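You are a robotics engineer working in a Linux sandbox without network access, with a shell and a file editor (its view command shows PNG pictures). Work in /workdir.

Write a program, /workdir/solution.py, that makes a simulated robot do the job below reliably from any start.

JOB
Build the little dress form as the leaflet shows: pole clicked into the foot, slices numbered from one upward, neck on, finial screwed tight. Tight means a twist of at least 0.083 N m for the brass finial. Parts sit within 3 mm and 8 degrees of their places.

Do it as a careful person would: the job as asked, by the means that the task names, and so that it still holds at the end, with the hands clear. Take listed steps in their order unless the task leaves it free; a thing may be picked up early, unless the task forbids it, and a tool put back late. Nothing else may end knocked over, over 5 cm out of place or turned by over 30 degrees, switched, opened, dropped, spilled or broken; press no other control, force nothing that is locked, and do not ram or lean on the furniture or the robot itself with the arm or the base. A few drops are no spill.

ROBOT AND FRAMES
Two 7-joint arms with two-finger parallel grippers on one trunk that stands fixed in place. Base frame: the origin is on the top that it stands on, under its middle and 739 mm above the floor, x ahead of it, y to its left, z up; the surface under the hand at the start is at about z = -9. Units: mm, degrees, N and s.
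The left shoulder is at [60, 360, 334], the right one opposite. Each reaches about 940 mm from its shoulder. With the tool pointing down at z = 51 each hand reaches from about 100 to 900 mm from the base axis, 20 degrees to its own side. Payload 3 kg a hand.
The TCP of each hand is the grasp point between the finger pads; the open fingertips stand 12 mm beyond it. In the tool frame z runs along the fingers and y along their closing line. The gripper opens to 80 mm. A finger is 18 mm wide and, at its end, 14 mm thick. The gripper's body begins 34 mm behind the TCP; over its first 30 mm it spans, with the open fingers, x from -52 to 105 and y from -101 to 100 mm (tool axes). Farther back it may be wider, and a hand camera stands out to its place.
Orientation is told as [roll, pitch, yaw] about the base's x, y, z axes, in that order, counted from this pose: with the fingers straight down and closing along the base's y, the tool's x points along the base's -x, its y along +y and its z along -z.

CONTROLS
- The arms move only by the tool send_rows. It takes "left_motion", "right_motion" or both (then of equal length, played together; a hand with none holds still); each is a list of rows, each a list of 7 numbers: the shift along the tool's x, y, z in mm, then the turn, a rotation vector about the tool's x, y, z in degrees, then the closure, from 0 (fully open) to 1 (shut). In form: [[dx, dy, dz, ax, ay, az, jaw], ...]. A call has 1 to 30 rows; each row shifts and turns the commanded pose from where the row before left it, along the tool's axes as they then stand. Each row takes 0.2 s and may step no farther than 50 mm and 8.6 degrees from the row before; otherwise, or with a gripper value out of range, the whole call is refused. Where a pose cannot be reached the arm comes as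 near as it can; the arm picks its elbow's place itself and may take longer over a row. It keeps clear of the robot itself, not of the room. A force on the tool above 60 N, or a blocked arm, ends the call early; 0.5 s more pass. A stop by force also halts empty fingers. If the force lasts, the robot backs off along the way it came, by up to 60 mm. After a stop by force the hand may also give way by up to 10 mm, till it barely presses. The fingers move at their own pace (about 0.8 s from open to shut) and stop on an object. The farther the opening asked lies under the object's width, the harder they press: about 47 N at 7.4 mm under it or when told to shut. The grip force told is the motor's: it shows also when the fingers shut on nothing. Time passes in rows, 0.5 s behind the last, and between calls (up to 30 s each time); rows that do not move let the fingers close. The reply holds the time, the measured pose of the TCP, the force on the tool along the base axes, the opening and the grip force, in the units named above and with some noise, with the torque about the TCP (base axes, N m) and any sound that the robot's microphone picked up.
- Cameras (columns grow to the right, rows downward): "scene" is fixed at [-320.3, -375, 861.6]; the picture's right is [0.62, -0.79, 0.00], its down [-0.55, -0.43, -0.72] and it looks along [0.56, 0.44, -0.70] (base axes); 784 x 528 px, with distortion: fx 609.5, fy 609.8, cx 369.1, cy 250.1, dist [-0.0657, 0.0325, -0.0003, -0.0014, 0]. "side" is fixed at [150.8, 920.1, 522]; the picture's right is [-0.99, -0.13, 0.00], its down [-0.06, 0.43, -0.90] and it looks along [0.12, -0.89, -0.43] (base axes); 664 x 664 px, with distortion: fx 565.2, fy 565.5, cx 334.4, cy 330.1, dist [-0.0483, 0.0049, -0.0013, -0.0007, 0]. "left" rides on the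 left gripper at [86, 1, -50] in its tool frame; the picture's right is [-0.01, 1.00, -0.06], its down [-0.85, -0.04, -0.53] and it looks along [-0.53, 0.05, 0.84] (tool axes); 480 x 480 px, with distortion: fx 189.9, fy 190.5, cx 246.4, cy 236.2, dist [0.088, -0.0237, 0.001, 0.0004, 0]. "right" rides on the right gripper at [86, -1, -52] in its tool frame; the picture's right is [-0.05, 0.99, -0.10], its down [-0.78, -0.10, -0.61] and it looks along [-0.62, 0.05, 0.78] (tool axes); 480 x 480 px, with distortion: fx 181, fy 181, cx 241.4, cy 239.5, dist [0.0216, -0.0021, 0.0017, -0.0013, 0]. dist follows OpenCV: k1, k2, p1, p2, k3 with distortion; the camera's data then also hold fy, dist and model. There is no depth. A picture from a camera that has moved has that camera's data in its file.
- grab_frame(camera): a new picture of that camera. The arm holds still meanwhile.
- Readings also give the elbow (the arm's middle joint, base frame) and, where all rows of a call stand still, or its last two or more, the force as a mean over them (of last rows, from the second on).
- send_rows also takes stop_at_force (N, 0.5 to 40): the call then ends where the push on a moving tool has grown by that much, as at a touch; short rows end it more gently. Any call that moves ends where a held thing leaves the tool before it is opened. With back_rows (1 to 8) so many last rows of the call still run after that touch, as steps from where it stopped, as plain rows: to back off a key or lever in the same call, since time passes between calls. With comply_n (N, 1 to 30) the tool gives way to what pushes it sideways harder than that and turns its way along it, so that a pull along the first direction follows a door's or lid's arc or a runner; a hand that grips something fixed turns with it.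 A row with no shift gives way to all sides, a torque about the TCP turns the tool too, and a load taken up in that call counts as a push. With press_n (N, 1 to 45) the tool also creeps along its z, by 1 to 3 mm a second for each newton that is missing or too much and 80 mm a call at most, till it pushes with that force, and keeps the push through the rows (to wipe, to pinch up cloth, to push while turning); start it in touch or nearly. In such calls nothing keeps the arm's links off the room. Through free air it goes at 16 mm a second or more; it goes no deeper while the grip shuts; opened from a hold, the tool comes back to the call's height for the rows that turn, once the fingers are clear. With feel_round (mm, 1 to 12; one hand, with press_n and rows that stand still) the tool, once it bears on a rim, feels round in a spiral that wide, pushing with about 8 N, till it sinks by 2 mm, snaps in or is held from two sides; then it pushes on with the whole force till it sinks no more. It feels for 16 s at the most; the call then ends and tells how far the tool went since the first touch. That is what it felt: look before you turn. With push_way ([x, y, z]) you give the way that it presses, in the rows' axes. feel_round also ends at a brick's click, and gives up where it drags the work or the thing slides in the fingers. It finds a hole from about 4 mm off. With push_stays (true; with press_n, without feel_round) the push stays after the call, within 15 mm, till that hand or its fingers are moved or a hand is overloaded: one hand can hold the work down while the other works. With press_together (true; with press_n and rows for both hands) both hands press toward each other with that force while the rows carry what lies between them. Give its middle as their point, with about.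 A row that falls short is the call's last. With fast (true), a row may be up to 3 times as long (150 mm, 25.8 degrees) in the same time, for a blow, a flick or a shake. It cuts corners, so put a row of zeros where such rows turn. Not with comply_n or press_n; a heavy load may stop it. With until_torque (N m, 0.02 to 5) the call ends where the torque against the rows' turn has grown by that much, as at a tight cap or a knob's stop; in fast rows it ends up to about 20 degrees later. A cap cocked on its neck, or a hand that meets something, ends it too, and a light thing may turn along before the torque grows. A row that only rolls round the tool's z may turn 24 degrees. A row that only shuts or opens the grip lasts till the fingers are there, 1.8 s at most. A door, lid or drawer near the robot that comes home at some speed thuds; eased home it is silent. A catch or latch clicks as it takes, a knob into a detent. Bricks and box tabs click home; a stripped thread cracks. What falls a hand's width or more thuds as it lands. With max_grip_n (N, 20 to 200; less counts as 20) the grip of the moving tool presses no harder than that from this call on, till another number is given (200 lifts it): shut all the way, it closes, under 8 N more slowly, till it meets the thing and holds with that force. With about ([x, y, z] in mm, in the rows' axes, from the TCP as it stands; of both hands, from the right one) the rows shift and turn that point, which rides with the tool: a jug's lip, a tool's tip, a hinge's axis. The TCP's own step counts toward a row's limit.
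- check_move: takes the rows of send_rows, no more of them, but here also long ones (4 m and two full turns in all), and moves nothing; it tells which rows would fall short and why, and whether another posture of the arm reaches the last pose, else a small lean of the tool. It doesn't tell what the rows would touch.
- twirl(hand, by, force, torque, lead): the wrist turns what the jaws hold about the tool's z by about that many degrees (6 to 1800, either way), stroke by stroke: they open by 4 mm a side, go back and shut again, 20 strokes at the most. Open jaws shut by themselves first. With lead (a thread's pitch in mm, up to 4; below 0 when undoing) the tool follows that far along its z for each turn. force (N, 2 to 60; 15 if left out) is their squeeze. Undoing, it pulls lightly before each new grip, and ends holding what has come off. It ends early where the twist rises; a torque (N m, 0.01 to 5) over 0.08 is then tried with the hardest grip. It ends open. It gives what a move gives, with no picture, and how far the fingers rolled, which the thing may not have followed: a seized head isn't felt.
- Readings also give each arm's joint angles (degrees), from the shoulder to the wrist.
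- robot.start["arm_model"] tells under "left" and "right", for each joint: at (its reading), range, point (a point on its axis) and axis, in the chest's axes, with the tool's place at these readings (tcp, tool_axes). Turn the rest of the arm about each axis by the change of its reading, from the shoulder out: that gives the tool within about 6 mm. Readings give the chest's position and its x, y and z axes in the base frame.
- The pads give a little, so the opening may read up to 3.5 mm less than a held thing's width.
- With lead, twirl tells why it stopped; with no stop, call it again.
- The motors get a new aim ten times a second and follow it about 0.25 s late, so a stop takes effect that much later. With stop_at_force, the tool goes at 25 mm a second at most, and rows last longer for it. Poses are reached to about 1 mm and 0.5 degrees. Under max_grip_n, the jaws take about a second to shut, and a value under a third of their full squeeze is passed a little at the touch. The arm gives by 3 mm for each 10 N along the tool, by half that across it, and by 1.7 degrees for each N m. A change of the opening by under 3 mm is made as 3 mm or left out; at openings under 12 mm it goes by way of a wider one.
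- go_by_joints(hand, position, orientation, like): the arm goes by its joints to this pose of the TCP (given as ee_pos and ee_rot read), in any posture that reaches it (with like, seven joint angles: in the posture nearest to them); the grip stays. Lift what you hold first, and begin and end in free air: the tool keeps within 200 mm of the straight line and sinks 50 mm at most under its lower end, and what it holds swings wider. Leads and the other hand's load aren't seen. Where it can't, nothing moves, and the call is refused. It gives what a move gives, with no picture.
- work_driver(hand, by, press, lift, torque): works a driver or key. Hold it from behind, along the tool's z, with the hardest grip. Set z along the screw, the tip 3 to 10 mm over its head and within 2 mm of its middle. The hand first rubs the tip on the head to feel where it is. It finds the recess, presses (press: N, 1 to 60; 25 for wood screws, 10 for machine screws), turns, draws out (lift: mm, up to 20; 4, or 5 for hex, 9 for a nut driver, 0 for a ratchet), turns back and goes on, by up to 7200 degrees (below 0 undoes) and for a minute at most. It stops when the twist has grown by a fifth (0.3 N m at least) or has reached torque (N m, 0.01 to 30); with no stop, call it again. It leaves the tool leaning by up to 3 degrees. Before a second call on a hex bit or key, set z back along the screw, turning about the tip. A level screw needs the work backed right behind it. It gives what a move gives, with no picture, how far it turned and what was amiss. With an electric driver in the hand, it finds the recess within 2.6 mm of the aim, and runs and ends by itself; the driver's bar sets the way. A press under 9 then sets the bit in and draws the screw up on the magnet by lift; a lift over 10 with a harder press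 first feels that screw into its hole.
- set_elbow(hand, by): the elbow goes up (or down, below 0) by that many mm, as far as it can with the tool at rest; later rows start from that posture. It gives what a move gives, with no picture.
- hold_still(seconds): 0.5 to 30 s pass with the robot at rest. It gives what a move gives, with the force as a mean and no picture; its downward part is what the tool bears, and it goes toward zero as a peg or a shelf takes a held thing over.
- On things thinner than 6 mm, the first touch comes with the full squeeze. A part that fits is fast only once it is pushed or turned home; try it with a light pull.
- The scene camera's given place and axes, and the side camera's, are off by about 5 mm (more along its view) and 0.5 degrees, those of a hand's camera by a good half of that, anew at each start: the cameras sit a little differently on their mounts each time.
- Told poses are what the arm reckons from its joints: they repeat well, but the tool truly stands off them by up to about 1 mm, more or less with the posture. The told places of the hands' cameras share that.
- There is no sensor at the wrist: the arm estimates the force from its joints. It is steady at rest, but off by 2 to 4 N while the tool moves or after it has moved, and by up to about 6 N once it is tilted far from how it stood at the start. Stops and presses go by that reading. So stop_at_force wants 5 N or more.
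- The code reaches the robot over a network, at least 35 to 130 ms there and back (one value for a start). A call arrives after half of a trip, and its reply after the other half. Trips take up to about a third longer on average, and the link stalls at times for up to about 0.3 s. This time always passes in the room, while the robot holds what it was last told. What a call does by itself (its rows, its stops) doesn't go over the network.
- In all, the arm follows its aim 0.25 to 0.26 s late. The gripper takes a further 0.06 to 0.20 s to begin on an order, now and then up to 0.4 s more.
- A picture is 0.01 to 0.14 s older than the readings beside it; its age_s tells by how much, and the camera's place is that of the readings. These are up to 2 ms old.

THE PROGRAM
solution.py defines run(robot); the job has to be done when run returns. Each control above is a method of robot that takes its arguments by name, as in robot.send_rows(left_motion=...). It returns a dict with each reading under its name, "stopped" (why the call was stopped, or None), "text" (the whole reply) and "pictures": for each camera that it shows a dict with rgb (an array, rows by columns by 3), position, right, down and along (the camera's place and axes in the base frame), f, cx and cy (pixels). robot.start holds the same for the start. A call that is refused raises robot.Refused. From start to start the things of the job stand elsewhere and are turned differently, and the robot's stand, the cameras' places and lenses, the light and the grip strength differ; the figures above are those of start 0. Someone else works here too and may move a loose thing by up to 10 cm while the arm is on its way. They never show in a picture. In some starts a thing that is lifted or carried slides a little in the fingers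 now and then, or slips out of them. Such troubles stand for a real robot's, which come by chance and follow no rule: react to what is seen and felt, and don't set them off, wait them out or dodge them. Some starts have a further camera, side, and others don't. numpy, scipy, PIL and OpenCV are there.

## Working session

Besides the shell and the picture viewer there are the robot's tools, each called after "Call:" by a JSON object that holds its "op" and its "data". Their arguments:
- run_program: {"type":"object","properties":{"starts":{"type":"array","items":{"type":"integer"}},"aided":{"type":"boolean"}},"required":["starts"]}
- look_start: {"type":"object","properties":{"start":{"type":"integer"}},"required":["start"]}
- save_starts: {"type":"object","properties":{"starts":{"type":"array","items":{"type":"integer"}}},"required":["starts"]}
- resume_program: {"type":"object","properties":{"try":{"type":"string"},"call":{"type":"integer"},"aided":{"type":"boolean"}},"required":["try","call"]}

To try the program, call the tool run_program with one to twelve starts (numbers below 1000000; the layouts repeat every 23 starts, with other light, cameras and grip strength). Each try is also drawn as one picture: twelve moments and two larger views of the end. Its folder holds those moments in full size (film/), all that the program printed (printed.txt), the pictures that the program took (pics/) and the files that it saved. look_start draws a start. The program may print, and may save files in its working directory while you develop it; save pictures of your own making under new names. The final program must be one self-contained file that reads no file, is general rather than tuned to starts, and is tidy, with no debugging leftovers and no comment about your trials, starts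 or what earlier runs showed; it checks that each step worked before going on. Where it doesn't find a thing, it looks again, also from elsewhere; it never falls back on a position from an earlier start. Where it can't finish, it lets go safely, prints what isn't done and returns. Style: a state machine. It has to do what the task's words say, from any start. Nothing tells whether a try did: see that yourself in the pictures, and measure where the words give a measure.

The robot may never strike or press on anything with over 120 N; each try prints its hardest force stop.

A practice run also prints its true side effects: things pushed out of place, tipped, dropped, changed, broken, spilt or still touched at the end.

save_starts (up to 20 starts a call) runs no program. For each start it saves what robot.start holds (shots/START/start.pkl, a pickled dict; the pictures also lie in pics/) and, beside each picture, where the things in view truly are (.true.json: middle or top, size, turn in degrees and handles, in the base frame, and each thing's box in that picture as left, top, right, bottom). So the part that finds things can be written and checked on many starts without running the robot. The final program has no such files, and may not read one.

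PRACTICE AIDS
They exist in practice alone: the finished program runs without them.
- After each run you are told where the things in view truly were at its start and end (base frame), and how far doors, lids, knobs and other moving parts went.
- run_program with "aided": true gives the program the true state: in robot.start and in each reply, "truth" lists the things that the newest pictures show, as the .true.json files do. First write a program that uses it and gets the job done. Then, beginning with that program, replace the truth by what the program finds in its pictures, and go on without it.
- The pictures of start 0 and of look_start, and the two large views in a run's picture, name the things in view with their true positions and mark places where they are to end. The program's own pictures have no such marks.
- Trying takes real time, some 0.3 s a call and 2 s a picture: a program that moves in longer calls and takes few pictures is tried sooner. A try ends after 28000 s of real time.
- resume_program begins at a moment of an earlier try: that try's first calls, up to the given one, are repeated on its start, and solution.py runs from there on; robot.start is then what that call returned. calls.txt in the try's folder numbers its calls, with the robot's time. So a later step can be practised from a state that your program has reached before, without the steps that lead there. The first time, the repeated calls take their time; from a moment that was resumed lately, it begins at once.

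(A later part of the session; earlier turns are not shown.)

```bash
cd /workdir && wc -l src/*.py && cat src/00_head.py src/60_job.py
```

```text
   16 src/00_head.py
  189 src/10_geometry.py
   84 src/20_shapes.py
  226 src/30_views.py
  327 src/35_finding.py
  114 src/40_kinematics.py
  311 src/50_room.py
  211 src/55_grips.py
  312 src/60_job.py
 1790 total
"""Builds the little dress form: foot, pole, eight slices, neck and finial."""
from enum import Enum, auto
from functools import cache, cached_property
from itertools import islice, product
from typing import NamedTuple

import cv2
import numpy as np
from numpy.linalg import inv, norm
from scipy.optimize import linear_sum_assignment
from scipy.sparse.csgraph import dijkstra
from scipy.spatial import ConvexHull
from scipy.spatial.distance import cdist
from scipy.spatial.transform import Rotation


# ---------------------------------------------------------------- the job

class State(Enum):
    SURVEY = auto()    # look the bench over and find everything on it
    FETCH = auto()     # take up the next part
    SET_DOWN = auto()  # lay it on a free spot, so that it can be taken better
    LINE_UP = auto()   # bring it over the form
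    LOWER = auto()     # put it into the foot, over the pole or onto the stud
    REGRIP = auto()    # take a new hold of the pole or the finial where it stands on the form
    CLICK = auto()     # push the pole home
    SCREW = auto()     # run the finial down its thread by one stroke
    TIGHTEN = auto()   # twist it on, and feel whether it is tight
    INSPECT = auto()   # let go, and see that the part sits in its place
    RECOVER = auto()   # get the hand free after a step went wrong
    LEAVE = auto()     # let go and take the hands away
    DONE = auto()


FASTENING = {"pole": State.CLICK, "finial": State.SCREW}

# Slices that narrow toward their top squeeze out of a hard grip on their sides, the steepest even out of a light one.
TAPERED, STEEPEST = (3, 7, 8), 8

# Where the left hand looks from, as position and roll, pitch and yaw; the right hand mirrors it.
OUTLOOKS = np.array([(400, 300, 250, 0, 0, 60), (340, 60, 240, 0, 20, 0), (380, 300, 240, 0, -20, -90),
                     (380, 40, 230, 0, 35, -90), (340, 140, 250, 0, 15, -180)], float)


class Builder:
    """The state machine. Each state's method does its step, checks it, and names the next state."""

    PATIENCE = 8  # setbacks with one part
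    TIGHT, DOUBT = 0.083, 0.11  # N m: the twist that is asked, and how far one feel of it may be off

    def __init__(self, robot):
        self.link = Link(robot)
        self.arms = [Arm(side, self.link) for side in ("left", "right")]
        self.room = Room([arm.chain.shoulder for arm in self.arms])
        for arm, other in zip(self.arms, self.arms[::-1]):
            arm.room, arm.other = self.room, other
        self.count = self.surveys = self.strokes = 0
        self.setbacks = self.slips = 0  # with the present part
        self.twists = []       # the twists felt on the finial since it last ran free
        self.tried = []        # the grips used on the present part
        self.fastened = set()  # the parts that were felt to be fast
        self.way = None        # the tool's poses from over the form down onto it
        self.axis = DOWN       # the finial's pose in the tool's frame while it is turned

    @property
    def part(self):
        return ORDER[self.count]

    @property
    def form(self):
        return self.room.things["form"]

    @property
    def slippery(self):
        return self.part == STEEPEST or (self.part in TAPERED and self.slips > 0)

    def run(self, state=State.SURVEY):
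        while state is not State.DONE:
            try:
                if self.setbacks > self.PATIENCE and state is not State.RECOVER:
                    state = State.LEAVE
                state = getattr(self, state.name.lower())()
            except (Trouble, self.link.robot.Refused) as trouble:
                print(f"{state.name}: {trouble}")
                self.setbacks += 1
                state = {State.LEAVE: State.DONE, State.RECOVER: State.LEAVE}.get(state, State.RECOVER)
        left = ORDER[self.count:]
        print("Not done: " + ", ".join(map(title, left)) if left else "The dress form is built.")

    def next_part(self):
        self.count, self.tried = self.count + 1, []
        self.setbacks = self.slips = 0
        self.form.shape = form_shape(self.count)
        return State.FETCH if self.count < len(ORDER) else State.LEAVE

    def tour(self):
        """Pictures of the bench from both hands, from somewhat other places each time."""
        chance, views = np.random.default_rng(self.surveys), []
        for arm in (self.arm, self.arm.other):
            arm.other.stow()
            if not arm.held:
                arm.set_jaws(80)
            for outlook in OUTLOOKS + bool(self.surveys) * chance.uniform(-1, 1, OUTLOOKS.shape) * [50, 50, 10, 0, 5, 20]:
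                outlook = outlook * [1, arm.outward, 1, 1, 1, arm.outward]
                T = tool_pose(outlook[:3] + 30 * UP * bool(self.count), outlook[3:])
                q, gaps, _ = arm.postures([[T]])
                if gaps[0] > 10:
                    arm.travel(T, q[0, 0])
                    views.append(arm.look(arm.held))
        self.surveys += 1
        return views

    def survey(self):
        if not self.surveys:
            for arm in self.arms:
                arm.rise(max(0, 380 - arm.aim[2, 3]))
        views = self.tour()
        take_stock(views, self.room, self.count)
        if self.arm.held:
            self.room.things.pop(self.part, None)
            return State.LINE_UP
        if self.part in self.room.things:
            return State.FETCH
        height = find_mounted(self.part, best_views(views, self.form.world(SEATS[self.part] * UP), 5), self.form)
        if height < 12 and self.part in FASTENING.keys() - self.fastened:
            return State.REGRIP
        if height > 3:
            raise Trouble(f"{title(self.part)} is neither in its place nor to be seen on the bench")
        return self.next_part()

    def fetch(self):
        body = self.room.things.get(self.part)
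        if body is None:
            return State.SURVEY
        holds = [Hold.LOW, Hold.WALL, Hold.SIDES] if self.slippery else [Hold.SIDES] + [Hold.WALL] * (body.name in SLICES)
        grip = next(filter(None, (choose_grip(self.arms, self.room, body, hold, self.tried) for hold in holds)), None)
        if grip is None:
            raise Trouble(f"no hand can get at {title(body.name)}")
        self.arm = arm = grip.arm
        arm.other.stow()
        arm.set_jaws(grip.opening)
        arm.travel(way_out(grip.tool(body))[-1], grip.q)
        if not recognise(body, arm.look(), self.room.others(body.name), spread(2, 0.3, 0.5, 3)):
            raise Trouble(f"{title(body.name)} is not where it was")
        down, lifted, free = way_out(grip.tool(body))
        arm.slide(lifted)
        touch = 1.5 * (grip.hold is Hold.WALL)
        if arm.slide(moved(down, -touch * UP), 5, stop_at_force=7) and arm.T[2, 3] > down[2, 3] + 2.5:
            self.tried.append(grip)
            raise Trouble(f"the fingers met something on the way to {title(body.name)}")
        arm.set_jaws(min(body.breadth, grip.opening - 4) - 11, 20 if self.part in TAPERED and grip.hold is Hold.SIDES else 200)
        if not arm.gripping:
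            raise Trouble(f"the fingers missed {title(body.name)}")
        self.tried.append(grip)
        arm.held = body.at(inv(arm.T) @ body.T)
        if arm.slide(lifted, 10) or arm.slide(free) or not arm.gripping:
            self.slips += 1
            raise Trouble(f"{title(body.name)} did not come up")
        del self.room.things[body.name]
        self.check_load()
        return State.LINE_UP

    def check_load(self):
        """Sees how the part lies in the fingers, and gives the view."""
        view = self.arm.look()
        held = study_load(self.arm.held, view) if self.arm.gripping else None
        if held is None:
            raise Trouble(f"{title(self.part)} is not in the fingers as it should be")
        self.arm.held = held
        return view

    def line_up(self):
        arm = self.arm
        arm.other.stow()
        ways = mount_ways(arm, self.form, arm.held)
        q, gaps, costs = arm.postures(ways, opening=arm.release)
        costs = strain(gaps, costs) + np.abs(q[:, 0] - arm.q).max(1) / 100
        if np.isinf(costs.min()) or not can_mount(arm.held):
            return State.SET_DOWN
        k = costs.argmin()
        arm.travel(ways[k][0], q[k, 0])
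        view = self.check_load()
        if not study_form(self.form, self.count, view, [arm.held.at(view.tool @ arm.held.T), *self.room.others("form")]):
            self.setbacks += 1
            return State.SURVEY
        self.way = mount_ways(arm, self.form, arm.held)[k]
        if arm.slide(moved(self.way[1], 12 * UP)):
            raise Trouble(f"{title(self.part)} did not get over the form")
        return State.LOWER

    def lower(self):
        """Where the part comes down on a rim, it is lifted a little and tried at spots round about."""
        arm, (_, entry, deep), depth = self.arm, self.way, -1
        rim, inside, beyond = {"pole": (0, 14, 3), "finial": (0, 1, 3)}.get(self.part, (TIP - SHOULDER, 20, 0))
        self.link.sounds = ""
        ring = apply(pose(angles=(0, 0, 30 * self.setbacks)), disc(0.8 + 0.6 * (self.setbacks % 2), 0, 5))
        for shift in np.vstack([np.zeros((2, 3)), ring]):
            arm.slide_exactly(moved(entry, shift + (3 - depth) * UP))
            arm.slide(moved(deep, shift - beyond * UP), 3, stop_at_force=7)
            depth = entry[2, 3] - arm.T[2, 3]
            if DEBUG: print("   lowered %.1f" % depth, shift[:2], "off", (arm.T @ arm.held.T - entry @ arm.held.T)[:2, 3])
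            if not arm.gripping or depth < rim - 4:
                break
            if depth > inside:
                self.axis = arm.held.T
                return FASTENING.get(self.part, State.INSPECT)
            arm.rise(3)
        raise Trouble(f"{title(self.part)} did not go onto the form")

    def regrip(self):
        arm, name = self.arm, self.part
        point = self.form.world((SHOULDER + (14.5 if name == "finial" else -15)) * UP)
        if norm(arm.T[:3, 3] - point) < 20:
            arm.roll(-arm.roll_room(-1), 20)
        else:
            ways = [[tool_pose(point + rise * UP, (0, 0, yaw)) for rise in (0, 50)] for yaw in range(0, 360, 30)]
            arm.other.stow()
            _, k, q = cheapest(arm, ways, np.zeros(len(ways)), opening=44)
            if k is None:
                self.arm = arm.other
                raise Trouble(f"no room for the {arm.side} hand over the form")
            arm.set_jaws(44)
            arm.travel(ways[k][1], q)
        tool = tool_pose(point, (0, 0, yaw_of(arm.aim @ DOWN)))
        if arm.slide(tool, 5, stop_at_force=7):
            raise Trouble(f"the fingers met something on the way to {title(name)}")
        arm.set_jaws(0, 30 if name == "finial" and not self.twists else 200)
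        if not arm.gripping:
            raise Trouble(f"the fingers missed {title(name)}")
        self.axis = DOWN
        return FASTENING[name]

    def click(self):
        arm, rest = self.arm, self.arm.aim
        arm.held = None
        while "snap" not in self.link.sounds and arm.aim[2, 3] > rest[2, 3] - 35:
            missing = 54 - arm.reading("wrist_force")[2]
            if missing < 3 or arm.rise(-min(6, missing / 4), 2):
                break
        pushed = arm.reading("wrist_force")[2]
        arm.slide(moved(rest, (arm.T[2, 3] - rest[2, 3]) * UP), 5)
        if "snap" not in self.link.sounds and pushed < 48:
            raise Trouble("the pole did not click")
        self.fastened.add("pole")
        return State.INSPECT

    def screw(self):
        arm = self.arm
        arm.held = None
        self.strokes += 1
        if not self.strokes % 30:
            raise Trouble("the finial does not get tight")
        arm.rise(-2)
        if not self.twists:
            arm.roll(arm.roll_room(1) - 10, 8, self.axis, until_torque=0.18)
        return State.TIGHTEN

    def tighten(self):
        """The twist on the finial is the torque that goes when the fingers open. It has to be felt more than once."""
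        arm = self.arm
        arm.roll(10, 2, self.axis)
        twist = arm.reading("wrist_torque")[2]
        arm.set_jaws(arm.width + 12)
        twist -= arm.reading("wrist_torque")[2]
        if DEBUG: print("   twist %.2f" % twist, arm.reading("wrist_force"), arm.T[:3, 3], arm.q[6])
        self.twists = self.twists + [twist] if twist >= self.TIGHT else []
        if len(self.twists) < 2 or np.mean(self.twists) < self.TIGHT + self.DOUBT / np.sqrt(len(self.twists)):
            arm.rise(6)
            return State.REGRIP
        self.fastened.add("finial")
        return State.INSPECT

    def inspect(self):
        arm, form = self.arm, self.form
        arm.let_go()
        arm.rise(form.world((TIP + (50 if self.part == "finial" else 34)) * UP)[2] - arm.aim[2, 3])
        if find_mounted(self.part, [arm.look()], form) > 3:
            raise Trouble(f"{title(self.part)} is not to be seen in its place")
        return self.next_part()

    def set_down(self):
        arm = self.arm
        tool, q = choose_rest(arm, self.room, self.slippery)
        down, lifted, free = way_out(tool)
        arm.travel(free, q)
        arm.slide(lifted, 5, stop_at_force=7) or arm.slide(down, 5, stop_at_force=7)
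        body = arm.held.at(down @ arm.held.T)
        arm.let_go()
        arm.slide(moved(lifted, max(0, arm.T[2, 3] - down[2, 3]) * UP))
        arm.slide(free)
        self.setbacks += 1
        return self.refind(body.at(pose([*body.T[:2, 3], self.room.board[2, 3]], (0, 0, yaw_of(body.T)))))

    def refind(self, body):
        """Looks whether a part lies about where the hand left it."""
        view = self.arm.look()
        if body.name in SLICES:
            body.T = read_marks(view, [body.name], body.T, body.scale, 30, span(60, 5))[body.name][1]
            settle(body, [view], self.room)
        if not recognise(body, view, self.room.others(body.name), spread(3, 0.3, 0.5, 5)):
            return State.SURVEY
        self.room.things[body.name] = body
        return State.FETCH

    def recover(self):
        arm = self.arm
        self.link.call("hold_still", seconds=1)
        if arm.held and arm.gripping:
            self.room.things.pop(self.part, None)
            arm.withdraw(45)
            return State.LINE_UP if self.setbacks % 3 else State.SET_DOWN
        arm.let_go()
        arm.withdraw(40)
        arm.set_jaws(70)
        body = self.room.things.get(self.part)
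        return self.refind(body.at(body.T)) if body else State.SURVEY

    def leave(self):
        if self.arm.held and self.arm.gripping:
            self.set_down()
        for arm in (self.arm, self.arm.other):
            arm.stow()
        return State.DONE


def run(robot):
    Builder(robot).run()
```

```bash
cd /workdir && cat src/10_geometry.py src/20_shapes.py src/30_views.py
```

```text
# ---------------------------------------------------------------- geometry

UP = np.array([0.0, 0.0, 1.0])


def pose(position=(0, 0, 0), angles=(0, 0, 0)):
    """A 4 x 4 pose from a position and roll, pitch and yaw in degrees."""
    T = np.eye(4)
    T[:3, :3] = Rotation.from_euler("xyz", angles, degrees=True).as_matrix()
    T[:3, 3] = position
    return T


def nudge(step):
    """A 4 x 4 pose from a shift and a rotation vector in radians."""
    T = np.eye(4)
    T[:3, :3] = Rotation.from_rotvec(step[3:]).as_matrix()
    T[:3, 3] = step[:3]
    return T


def between(A, B):
    """The shift and rotation vector that lead from pose A to pose B, in A's axes."""
    D = inv(A) @ B
    return np.r_[D[:3, 3], Rotation.from_matrix(D[:3, :3]).as_rotvec()]


def moved(T, shift):
    """The pose T shifted along the base axes."""
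    return pose(shift) @ T


def apply(T, points):
    return points @ T[:3, :3].T + T[:3, 3]


def apply_each(poses, points):
    return points @ poses[:, :3, :3].transpose(0, 2, 1) + poses[:, None, :3, 3]


def yaw_of(T):
    return np.degrees(np.arctan2(T[1, 0], T[0, 0]))


def tilt_of(T):
    return np.degrees(np.arccos(min(1.0, abs(T[2, 2]))))


def wrap(angle, period=360):
    return (angle + period / 2) % period - period / 2


def flat_gap(A, B):
    """The distance between two poses as seen from above."""
    return norm(A[:2, 3] - B[:2, 3])


def oval(a, b, z, power=2.0, count=48):
    turn = np.arange(count) * 2 * np.pi / count
    c, s = np.cos(turn), np.sin(turn)
    radius = (np.abs(c) ** power + np.abs(s) ** power) ** (-1 / power)
    return np.c_[a * radius * c, b * radius * s, np.full(count, float(z))]


def disc(radius, z, count=48):
    return oval(radius, radius, z, count=count)


def oblong(a, b, z):
    return np.array([[a, b, z], [-a, b, z], [-a, -b, z], [a, -b, z]], float)


def corners(xs, ys, zs):
    return np.array(list(product(xs, ys, zs)), float)


def row_of(a, b, count):
    return np.linspace(np.array(a, float), np.array(b, float), count)


ALL_WAYS = np.vstack([disc(np.cos(rise), np.sin(rise), 16) for rise in np.radians([0, 20, 45, 70])])


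class Solid:
    """The convex hull of some points."""

    def __init__(self, *rings):
        self.points = np.vstack(rings)
        hull = ConvexHull(self.points)
        self.faces = hull.equations
        self.planes = np.unique(self.faces.round(4), axis=0)
        self.bounds = np.vstack([self.planes, np.c_[ALL_WAYS, -(self.points @ ALL_WAYS.T).max(0)]])
        self.edges = np.array([(corner[k - 1], corner[k - 2], face, other[k])
                               for face, (corner, other) in enumerate(zip(hull.simplices, hull.neighbors))
                               for k in range(3) if other[k] > face])
        normals = self.faces[self.edges[:, 2:], :3]
        self.sharp = (normals[:, 0] * normals[:, 1]).sum(1) < np.cos(np.radians(36))
        self.middle = (self.points.min(0) + self.points.max(0)) / 2
        self.radius = norm(self.points - self.middle, axis=1).max()

    def lines(self, eye):
        """The ends of the outline edges and creases that face an eye."""
        facing = (self.faces[:, :3] @ eye + self.faces[:, 3] > 0)[self.edges[:, 2:]].sum(1)
        return self.edges[(facing == 1) | ((facing == 2) & self.sharp), :2]

    def gap(self, points, radii):
        """How far each ball keeps from the solid at the least; below zero where it reaches in."""
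        gaps = norm(points - self.middle, axis=-1) - self.radius - radii
        near = gaps < 40
        depths = (points[near] @ self.bounds[:, :3].T + self.bounds[:, 3]).max(-1)
        gaps[near] = depths - np.broadcast_to(radii, gaps.shape)[near]
        return gaps

    def hides(self, points, eye, grow):
        """Which of the points lie behind or in the solid, grown by so much, as seen from an eye."""
        near = points @ self.planes[:, :3].T + self.planes[:, 3] - grow
        far = self.planes[:, :3] @ eye + self.planes[:, 3] - grow
        crossing = near / (near - far + 1e-12)
        enters = np.where(near > 0, crossing, 0).max(1)
        leaves = np.where(far > 0, crossing, 1).min(1)
        return (enters < leaves) & ~((near > 0) & (far > 0)).any(1)


class Shape:
    """Convex solids and flat marks. A mark is a loop, and whether its inside is lighter (1), darker (-1) or either (0)."""

    def __init__(self, solids, marks=()):
        self.solids, self.marks = solids, marks
        self.points = np.vstack([solid.points for solid in solids] + [loop for loop, _ in marks])
        self.height = self.points[:, 2].max()
        self.outline = self.points[np.unique((self.points @ np.vstack([ALL_WAYS, -ALL_WAYS]).T).argmax(0))]

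    def lines(self, eye, marked):
        """The edges to be expected from an eye: the numbers of their ends, and their shade."""
        found, first = [], 0
        for solid in self.solids:
            ends = solid.lines(eye) + first
            found.append(np.c_[ends, np.zeros(len(ends), int)])
            first += len(solid.points)
        for loop, shade in self.marks:
            ends = first + np.arange(len(loop))
            if marked and eye[2] > loop[0, 2]:
                found.append(np.c_[ends, np.roll(ends, -1), np.full(len(loop), shade)])
            first += len(loop)
        return np.vstack(found)


class Body:
    """A shape at a pose."""

    def __init__(self, name, shape, T, scale=1.0):
        self.name, self.shape, self.T, self.scale = name, shape, T, scale

    def at(self, T):
        return Body(self.name, self.shape, T, self.scale)

    def local(self, points):
        return (points - self.T[:3, 3]) @ self.T[:3, :3] / self.scale

    def world(self, points):
        return apply(self.T, points * self.scale)

    @property
    def height(self):
        return self.shape.height * self.scale

    @property
    def breadth(self):
        return np.ptp(self.shape.outline[:, 1]) * self.scale

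    @property
    def outline(self):
        return self.world(self.shape.outline)

    def gap(self, points, radii=0.0):
        local = self.local(points)
        return self.scale * np.min([solid.gap(local, radii / self.scale) for solid in self.shape.solids], 0)

    def hides(self, points, eye, grow):
        points, eye = self.local(points), self.local(eye)
        rays = (points - eye) / norm(points - eye, axis=1)[:, None]
        hidden = np.zeros(len(points), bool)
        for solid in self.shape.solids:
            close = norm(np.cross(rays, solid.middle - eye), axis=1) < solid.radius + 2 * abs(grow)
            if close.any():
                hidden[close] |= solid.hides(points[close], eye, grow)
        return hidden


# ---------------------------------------------------------------- shapes, in mm at the nominal size

# The outlines of the printed digits in tenths of a millimetre, each with the ink on its left.
DIGITS = {
    1: "-10,65 -40,44 -41,32 -38,29 -14,44 -10,42 -9,-41 -14,-46 -40,-48 -42,-61 -39,-65 43,-65 46,-60 44,-47 19,-46 "
       "16,-42 14,63",
    2: "-28,63 -40,51 -45,38 -44,33 -22,31 -11,45 3,48 14,42 16,28 9,14 -35,-28 -46,-46 -46,-62 -37,-65 44,-63 "
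       "46,-49 42,-43 -8,-43 -13,-39 -11,-34 24,-5 38,13 44,32 38,54 30,62 13,69 -5,70",
    3: "-15,66 -28,61 -36,54 -44,35 -23,32 -15,44 -5,49 4,49 14,43 18,31 16,20 6,13 -12,10 -14,-5 15,-14 20,-21 "
       "20,-35 14,-44 2,-48 -14,-45 -25,-29 -44,-30 -47,-33 -39,-52 -26,-62 -11,-66 13,-66 35,-56 45,-40 46,-25 "
       "42,-14 33,-5 18,1 38,17 42,28 42,39 36,53 22,64 6,67",
    4: "8,69 1,63 -49,-15 -50,-34 -45,-38 8,-38 11,-43 11,-62 33,-64 36,-60 36,-40 52,-35 53,-21 51,-18 39,-18 "
       "35,-14 35,65 31,69; 9,38 10,-15 7,-18 -25,-17 -24,-10",
    5: "-37,68 -40,63 -44,-3 -23,-5 -8,2 7,2 18,-9 20,-25 16,-36 6,-44 -11,-43 -25,-29 -45,-31 -47,-35 -45,-42 "
       "-37,-54 -20,-63 4,-65 22,-61 36,-51 44,-37 47,-21 45,-3 37,11 23,21 1,24 -17,18 -17,44 -13,50 37,50 38,66 "
       "36,68",
    6: "-5,68 -25,61 -39,44 -46,14 -46,-18 -40,-41 -29,-56 -12,-65 10,-66 27,-60 41,-45 46,-25 43,-6 36,8 19,18 0,20 "
       "-20,11 -19,28 -12,42 -4,48 9,46 19,36 37,38 41,42 36,53 26,62 13,67; -2,1 12,-2 20,-18 16,-39 11,-44 2,-46 "
       "-6,-45 -13,-40 -19,-25 -17,-8",
    7: "39,65 -42,65 -46,62 -46,49 -43,45 14,45 17,42 -19,-23 -26,-53 -24,-65 -7,-65 -2,-62 9,-13 41,45",
    8: "-22,66 -37,56 -45,40 -43,22 -28,3 -39,-4 -46,-16 -47,-39 -38,-55 -22,-63 -11,-66 21,-64 35,-55 44,-40 46,-27 "
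       "43,-14 37,-4 26,5 40,21 42,43 35,56 21,65 -1,68; -11,-6 5,-5 16,-12 19,-32 12,-45 -6,-48 -18,-40 -21,-22 "
       "-18,-13; -6,50 8,49 16,37 14,21 4,14 -11,16 -18,25 -17,42",
}
# The form's half width and half depth where the slices meet, from the bottom up.
SEAMS = [(40.2, 25.4), (42.9, 27.1), (39.5, 25.4), (31.8, 21.5), (29.3, 20.2), (34.5, 24.3), (39.3, 27.0), (42.3, 23.4),
         (28.2, 15.8)]
BULGES = {2: [(41.7, 26.8, 7.3)], 6: [(36.9, 26.0, 7.3)], 8: [(42.8, 21.1, 5.8), (38.4, 18.2, 10.9)]}
SLICES = range(1, 9)
SLICE_HEIGHT = 14.55
HOLE = (8.9, 6.1)
BOARD = np.array([136.0, 328.0, 6.0])  # half depth, half length, thickness
HOLDER_ON_BOARD = np.array([89.0, -103.2, 0.0])


def slice_shape(number):
    """Odd slices are pale with dark ink, even ones dark with white ink. Each bears its underlined number twice."""
    rings = [(*SEAMS[number - 1], 0), *BULGES.get(number, []), (*SEAMS[number], SLICE_HEIGHT)]
    digit = [np.array([[*map(int, point.split(",")), 0] for point in loop.split()]) / 10 + [0, 1.5, 0]
             for loop in DIGITS[number].split(";")]
    ink = [loop + [17.4, 0, SLICE_HEIGHT] for loop in [*digit, oblong(4.3, 0.95, 0) - [0, 8.1, 0]]]
    pale = number % 2
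    marks = [(loop * [side, side, 1], -1 if pale else 1) for loop in ink for side in (1, -1)]
    return Shape([Solid(*[oval(*ring, 2.4) for ring in rings])], [(oblong(*HOLE, SLICE_HEIGHT), -pale), *marks])


SHAPES = {number: slice_shape(number) for number in SLICES}
SHAPES["neck"] = Shape([Solid(disc(15.5, 0.2), disc(14.0, 16.6))], [(oblong(*HOLE, 16.6), -1)])
SHAPES["finial"] = Shape([Solid(disc(13.2, 0.2), disc(13.2, 10.3), disc(5.5, 13.9)),
                          Solid(disc(5.5, 13.9), disc(7.7, 19.9), disc(7.4, 21.8), disc(1.8, 27.9))])
SHAPES["foot"] = Shape([Solid(disc(51.2, 0.9), disc(51.2, 10.3), disc(17.9, 19.2)), Solid(disc(18.7, 33.4), disc(18.3, 54.2))],
                       [(oblong(8.7, 5.9, 54.2), -1)])
SHAPES["pole"] = Shape([Solid(oblong(8.36, 5.5, 0), oblong(8.36, 5.5, 155.9), oblong(6.55, 3.7, 157.7)),
                        Solid(disc(2.55, 157.7, 16), disc(2.55, 167.2, 16))])
SHAPES["holder"] = Shape([Solid(oblong(20.6, 17.7, 0), oblong(20.6, 17.7, 22.9))])
SHAPES["leaflet"] = Shape([Solid(corners([0], [-210, 210], [3]), corners([180], [-210, 210], [262]), [[181, 0, 259]])])
SHAPES["board"] = Shape([Solid(oblong(*BOARD[:2], -BOARD[2]), oblong(*BOARD[:2], 0))])

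ORDER = ("pole", *SLICES, "neck", "finial")
SOCKET, SHOULDER, TIP = 54.2, 191.5, 201.0  # heights in the finished form
SEATS = {"pole": 33.8, **{name: SOCKET + 14.9 * k for k, name in enumerate(ORDER[1:-1])}, "finial": SHOULDER}
SHAPES["tip"] = Shape([Solid(solid.points.clip(min=[-9, -9, 115]) + SEATS["pole"] * UP) for solid in SHAPES["pole"].solids])


@cache
def form_shape(count):
    """The foot with so many parts in their places."""
    levels = [("foot", 0)] + [(name, SEATS[name]) for name in ORDER[:count]]
    top, height = levels[-1]
    return Shape([Solid(solid.points + [0, 0, z]) for name, z in levels for solid in SHAPES[name].solids],
                 [(loop + [0, 0, height], shade) for loop, shade in SHAPES[top].marks[bool(count):]])


def hand_bodies(tool, opening):
    """The fingers and the palm, somewhat large, as they stand in the way of the hand's own camera."""
    return [Body("hand", FINGER, tool @ pose(angles=(0, 0, turn)) @ pose((0, opening / 2, 0))) for turn in (0, 180)] + [
        Body("hand", PALM, tool)]


FINGER = Shape([Solid(corners([-9.5, 9.5], [0, 15], [12.5, -7])),
                Solid(corners([-9.5, 9.5], [5, 16], [-5]), corners([-11, 11], [3, 28], [-36]))])
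PALM = Shape([Solid(corners([-21, 21], [-103, 103], [-33]), corners([-33, 33], [-103, 103], [-90]))])


# ---------------------------------------------------------------- pictures

def camera_pose(picture):
    T = pose(picture["position"])
    T[:3, :3] = Rotation.from_matrix(np.c_[picture["right"], picture["down"], picture["along"]]).as_matrix()
    return T


def sample(image, pixels):
    return cv2.remap(image, pixels.astype(np.float32), None, cv2.INTER_LINEAR, borderMode=cv2.BORDER_REPLICATE)


class Eye:
    """A hand's camera: where it is told to sit on the tool, and what the pictures say is wrong with that."""

    def __init__(self, picture, tool):
        self.mount = inv(tool) @ camera_pose(picture)
        self.error = np.zeros(6)
        self.cast = 0.0


class View:
    """One picture from a hand's camera. What the hand covers is left out, and so is what a given load covers."""

    def __init__(self, picture, eye, opening, load=None):
        self.eye, self.opening = eye, opening
        self.tool = camera_pose(picture) @ inv(eye.mount)
        self.error = np.zeros(3)
        self.image = picture["rgb"].astype(np.float32)
        self.smooth = cv2.GaussianBlur(self.image, (0, 0), 0.7)
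        self.focal = np.array([picture["f"], picture.get("fy", picture["f"])])
        self.centre = np.array([picture["cx"], picture["cy"]])
        self.lens = picture.get("dist", np.zeros(5))
        self.hand = hand_bodies(self.tool, opening) + ([load.at(self.tool @ load.T)] if load else [])
        self.update()
        self.clear = np.ones(self.image.shape[:2], np.float32)
        for body in self.hand:
            for solid in body.shape.solids:
                ends = body.world(solid.points)[solid.edges[:, :2]]
                pixels, ahead = self.project(row_of(ends[:, 0], ends[:, 1], 12).reshape(-1, 3), 4.0)
                cv2.fillConvexPoly(self.clear, cv2.convexHull(pixels[ahead].astype(np.int32)), 0)
        self.clear = cv2.erode(self.clear, np.ones((7, 7)), borderType=cv2.BORDER_CONSTANT, borderValue=0)

    @cached_property
    def tint(self):
        """How much redder than blue each pixel is."""
        red, _, blue = cv2.split(cv2.GaussianBlur(self.image, (0, 0), 1.2) + 6)
        return np.log(red / blue)

    @cached_property
    def light(self):
        return self.image.mean(2)

    @cached_property
    def gradients(self):
        soft = cv2.GaussianBlur(self.image, (0, 0), 1.0)
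        return [cv2.Sobel(soft, -1, *way, scale=1 / 8) for way in ((1, 0), (0, 1))]

    def update(self):
        self.T = moved(self.tool @ self.eye.mount @ nudge(self.eye.error), self.error)
        self.place = self.T[:3, 3]

    def project(self, points, widest=3.3):
        """Pixels of points, and whether they lie ahead of the lens."""
        seen = (points - self.place) @ self.T[:3, :3]
        depth = np.maximum(seen[..., 2], 1.0)
        x, y = seen[..., 0] / depth, seen[..., 1] / depth
        r = np.minimum(x * x + y * y, widest)
        k1, k2, p1, p2, k3 = self.lens
        gain = 1 + r * (k1 + r * (k2 + r * k3))
        bent = np.stack([x * gain + 2 * p1 * x * y + p2 * (r + 2 * x * x),
                         y * gain + 2 * p2 * x * y + p1 * (r + 2 * y * y)], -1)
        return bent * self.focal + self.centre, (seen[..., 2] > 5) & (r < widest)

    def shows(self, points):
        """Whether points lie in the picture, clear of the hand."""
        pixels, ahead = self.project(points)
        return ahead & (sample(self.clear, pixels.reshape(-1, *pixels.shape[-2:])).reshape(ahead.shape) > 0.5)

    def detail(self, points):
        """Pixels to the square millimetre on a level surface at these points."""
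        rays = points - self.place
        depth = np.maximum(rays @ self.T[:3, 2], 0.6 * norm(rays, axis=-1))
        return self.focal[0] ** 2 * np.maximum(-rays[..., 2], 0) / depth ** 3


# ---------------------------------------------------------------- fitting shapes to the edges in pictures

class Edges:
    """Points along the edges that a body should show in a view."""

    def __init__(self, view, body, others, marked=True):
        lines = body.shape.lines(body.local(view.place), marked)
        ends = body.world(body.shape.points)[lines[:, :2]]
        pixels, ahead = view.project(ends)
        long = norm(ends[:, 1] - ends[:, 0], axis=1) > 250
        lengths = np.where(long, 300, norm(pixels[:, 1] - pixels[:, 0], axis=1).clip(max=400) * ahead.any(1))
        reach = np.cumsum(lengths)
        steps = np.arange(0.5, reach[-1], 1.5)
        which = np.searchsorted(reach, steps)
        self.share = (reach[which] - steps) / lengths[which]
        self.lines = lines[which]
        points = self.points(body)
        pixels, keep = view.project(points)
        keep &= (np.abs(pixels / view.image.shape[1::-1] - 0.5) < 0.49).all(1)
        for other, grow in [(body, -0.1)] + [(other, 0.7) for other in view.hand + others if other is not body]:
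            keep[keep] = ~other.hides(points[keep], view.place, grow)
        self.share, self.lines = self.share[keep], self.lines[keep]

    def __len__(self):
        return len(self.lines)

    def points(self, body):
        ends = body.shape.points[self.lines[:, :2]]
        return body.world(ends[:, 0] + self.share[:, None] * (ends[:, 1] - ends[:, 0]))

    def geometry(self, view, body):
        """The points, their pixels, the normals there, and how far the edge moves in the picture with its point."""
        points = self.points(body)
        pixels = view.project(points[:, None] + 0.1 * np.eye(4, 3, -1))[0]
        slopes = (pixels[:, 1:] - pixels[:, :1]) / 0.1
        ends = body.shape.points[self.lines[:, :2]]
        along = np.einsum("ni,nij->nj", (ends[:, 1] - ends[:, 0]) @ body.T[:3, :3].T, slopes)
        normals = along[:, ::-1] * [1, -1] / (norm(along, axis=1)[:, None] + 1e-9)
        return points, pixels[:, 0], normals, np.einsum("nij,nj->ni", slopes, normals)

    def strength(self, change):
        """How well changes of colour across the edges, one row to a point, suit them."""
        light = change.mean(-1)
        shade = self.lines[:, 2:]
        return np.where(shade == 0, np.sqrt(light ** 2 + 2 * ((change - light[..., None]) ** 2).sum(-1)),
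                        np.maximum(shade * light, 0))

    def match(self, view, pixels, normals, reach):
        """The offset of the likeliest edge in the picture from each point, and how far to trust it."""
        offsets = np.arange(-reach - 0.5, reach + 0.75, 0.5)
        across, along = normals[:, None], (normals[:, ::-1] * [1, -1])[:, None]
        spots = pixels[:, None] + offsets[:, None] * across
        strength = self.strength(sum(side * sample(view.smooth, spots + k * along + 0.6 * side * across)
                                     for k, side in product((-1.2, 0, 1.2), (1, -1))) / 3.6)
        before, at, after = strength[:, :-2], strength[:, 1:-1], strength[:, 2:]
        score = np.sqrt(at) * ((at >= before) & (at > after)) * np.exp(-(offsets[1:-1] / reach) ** 2)
        best = np.arange(len(score)), score.argmax(1)
        fine = 0.25 * (after[best] - before[best]) / np.maximum(2 * at[best] - before[best] - after[best], 1e-6)
        return offsets[1:-1][best[1]] + np.clip(fine, -0.25, 0.25), np.clip((at[best] - 1.5) / 5, 0, 1) * (score[best] > 0)


def spread(shift, height, tilt, turn):
    """How far a pose may be off, in mm and degrees."""
    return np.r_[np.broadcast_to(shift, 2), height, np.radians([*np.broadcast_to(tilt, 2), turn])]


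def fit(bodies, views, spreads, others=(), reaches=(5, 4, 3, 2, 2, 1.5), calibrate=False):
    """Moves bodies onto the edges in views and tells what share of each body's edges was found.

    With calibrate, the common size of the bodies and the errors of the cameras are found along with them.
    """
    eyes = list({id(view.eye): view.eye for view in views}.values())
    starts = [body.T for body in bodies]
    at_eyes = 6 * len(bodies)
    at_views = at_eyes + 6 * len(eyes)
    slack = np.concatenate([*spreads, np.tile(spread(3, 6, 0.4, 0.4) if calibrate else [1e-6] * 6, len(eyes)),
                            np.full(3 * len(views), 0.4 if calibrate else 1e-6), [0.05 if calibrate else 1e-7]])
    for reach in reaches:
        drift = np.concatenate([between(T, body.T) for T, body in zip(starts, bodies)]
                               + [eye.error * calibrate for eye in eyes] + [view.error * calibrate for view in views] + [[0]])
        normal, pull = np.diag(slack ** -2.0), -drift / slack ** 2
        tally = np.zeros((len(bodies), 2))
        for (b, body), (v, view) in product(enumerate(bodies), enumerate(views)):
            edges = Edges(view, body, [*bodies, *others], marked=reach < 3.5)
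            if len(edges) < 12:
                continue
            points, pixels, normals, slopes = edges.geometry(view, body)
            offsets, trust = edges.match(view, pixels, normals, reach)
            weights = trust / (1 + (offsets / (0.3 * reach)) ** 2) * min(1.0, 250 / len(edges))
            arms, R = points - body.T[:3, 3], body.T[:3, :3]
            J = np.c_[slopes @ R, np.cross(arms, slopes) @ R, -slopes @ view.T[:3, :3],
                      -np.cross(points - view.place, slopes) @ view.T[:3, :3], -slopes, (slopes * arms).sum(1)]
            e = at_eyes + 6 * eyes.index(view.eye)
            columns = np.r_[6 * b:6 * b + 6, e:e + 6, at_views + 3 * v:at_views + 3 * v + 3, len(slack) - 1]
            normal[np.ix_(columns, columns)] += J.T @ (weights[:, None] * J)
            pull[columns] += J.T @ (weights * offsets)
            tally[b] += (trust * (np.abs(offsets) < 0.8)).sum(), len(edges)
        step = slack * np.linalg.solve(normal * np.outer(slack, slack), pull * slack)
        for b, body in enumerate(bodies):
            body.T = body.T @ nudge(step[6 * b:6 * b + 6])
        if calibrate:
            for body in bodies:
                body.scale *= 1 + step[-1]
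            for e, eye in enumerate(eyes):
                eye.error += step[at_eyes + 6 * e:at_eyes + 6 * e + 6]
            for v, view in enumerate(views):
                view.error += step[at_views + 3 * v:at_views + 3 * v + 3]
                view.update()
    return tally[:, 0] / np.maximum(tally[:, 1], 40)


def sweep(body, views, others, *ranges):
    """Moves a body to the best of all shifts along its x, y and z and turns about them, given as six ranges.

    Tells how strong its edges are there.
    """
    steps = np.array(list(product(*ranges)), float)
    turns = Rotation.from_rotvec(steps[:, 3:], degrees=True).as_matrix()
    scores, count = np.zeros(len(steps)), 0
    for view in views:
        edges = Edges(view, body, others)
        if len(edges) < 12:
            continue
        every = slice(None, None, 1 + len(edges) // 200)
        edges.lines, edges.share = edges.lines[every], edges.share[every]
        points, _, normals, _ = edges.geometry(view, body)
        tried = np.einsum("kij,nj->nki", turns, body.local(points) * body.scale) + steps[:, :3]
        pixels = view.project(apply(body.T, tried))[0]
        change = sum(sample(gradient, pixels) * normals[:, k, None, None] for k, gradient in enumerate(view.gradients))
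        scores += np.sqrt(edges.strength(change).clip(max=16)).sum(0)
        count += len(edges)
    best = steps[scores.argmax()]
    body.T = body.T @ nudge(np.r_[best[:3], np.radians(best[3:])])
    return scores.max() / max(count, 40)


def span(reach, step):
    return np.arange(-(reach // step), reach // step + 1) * step
```

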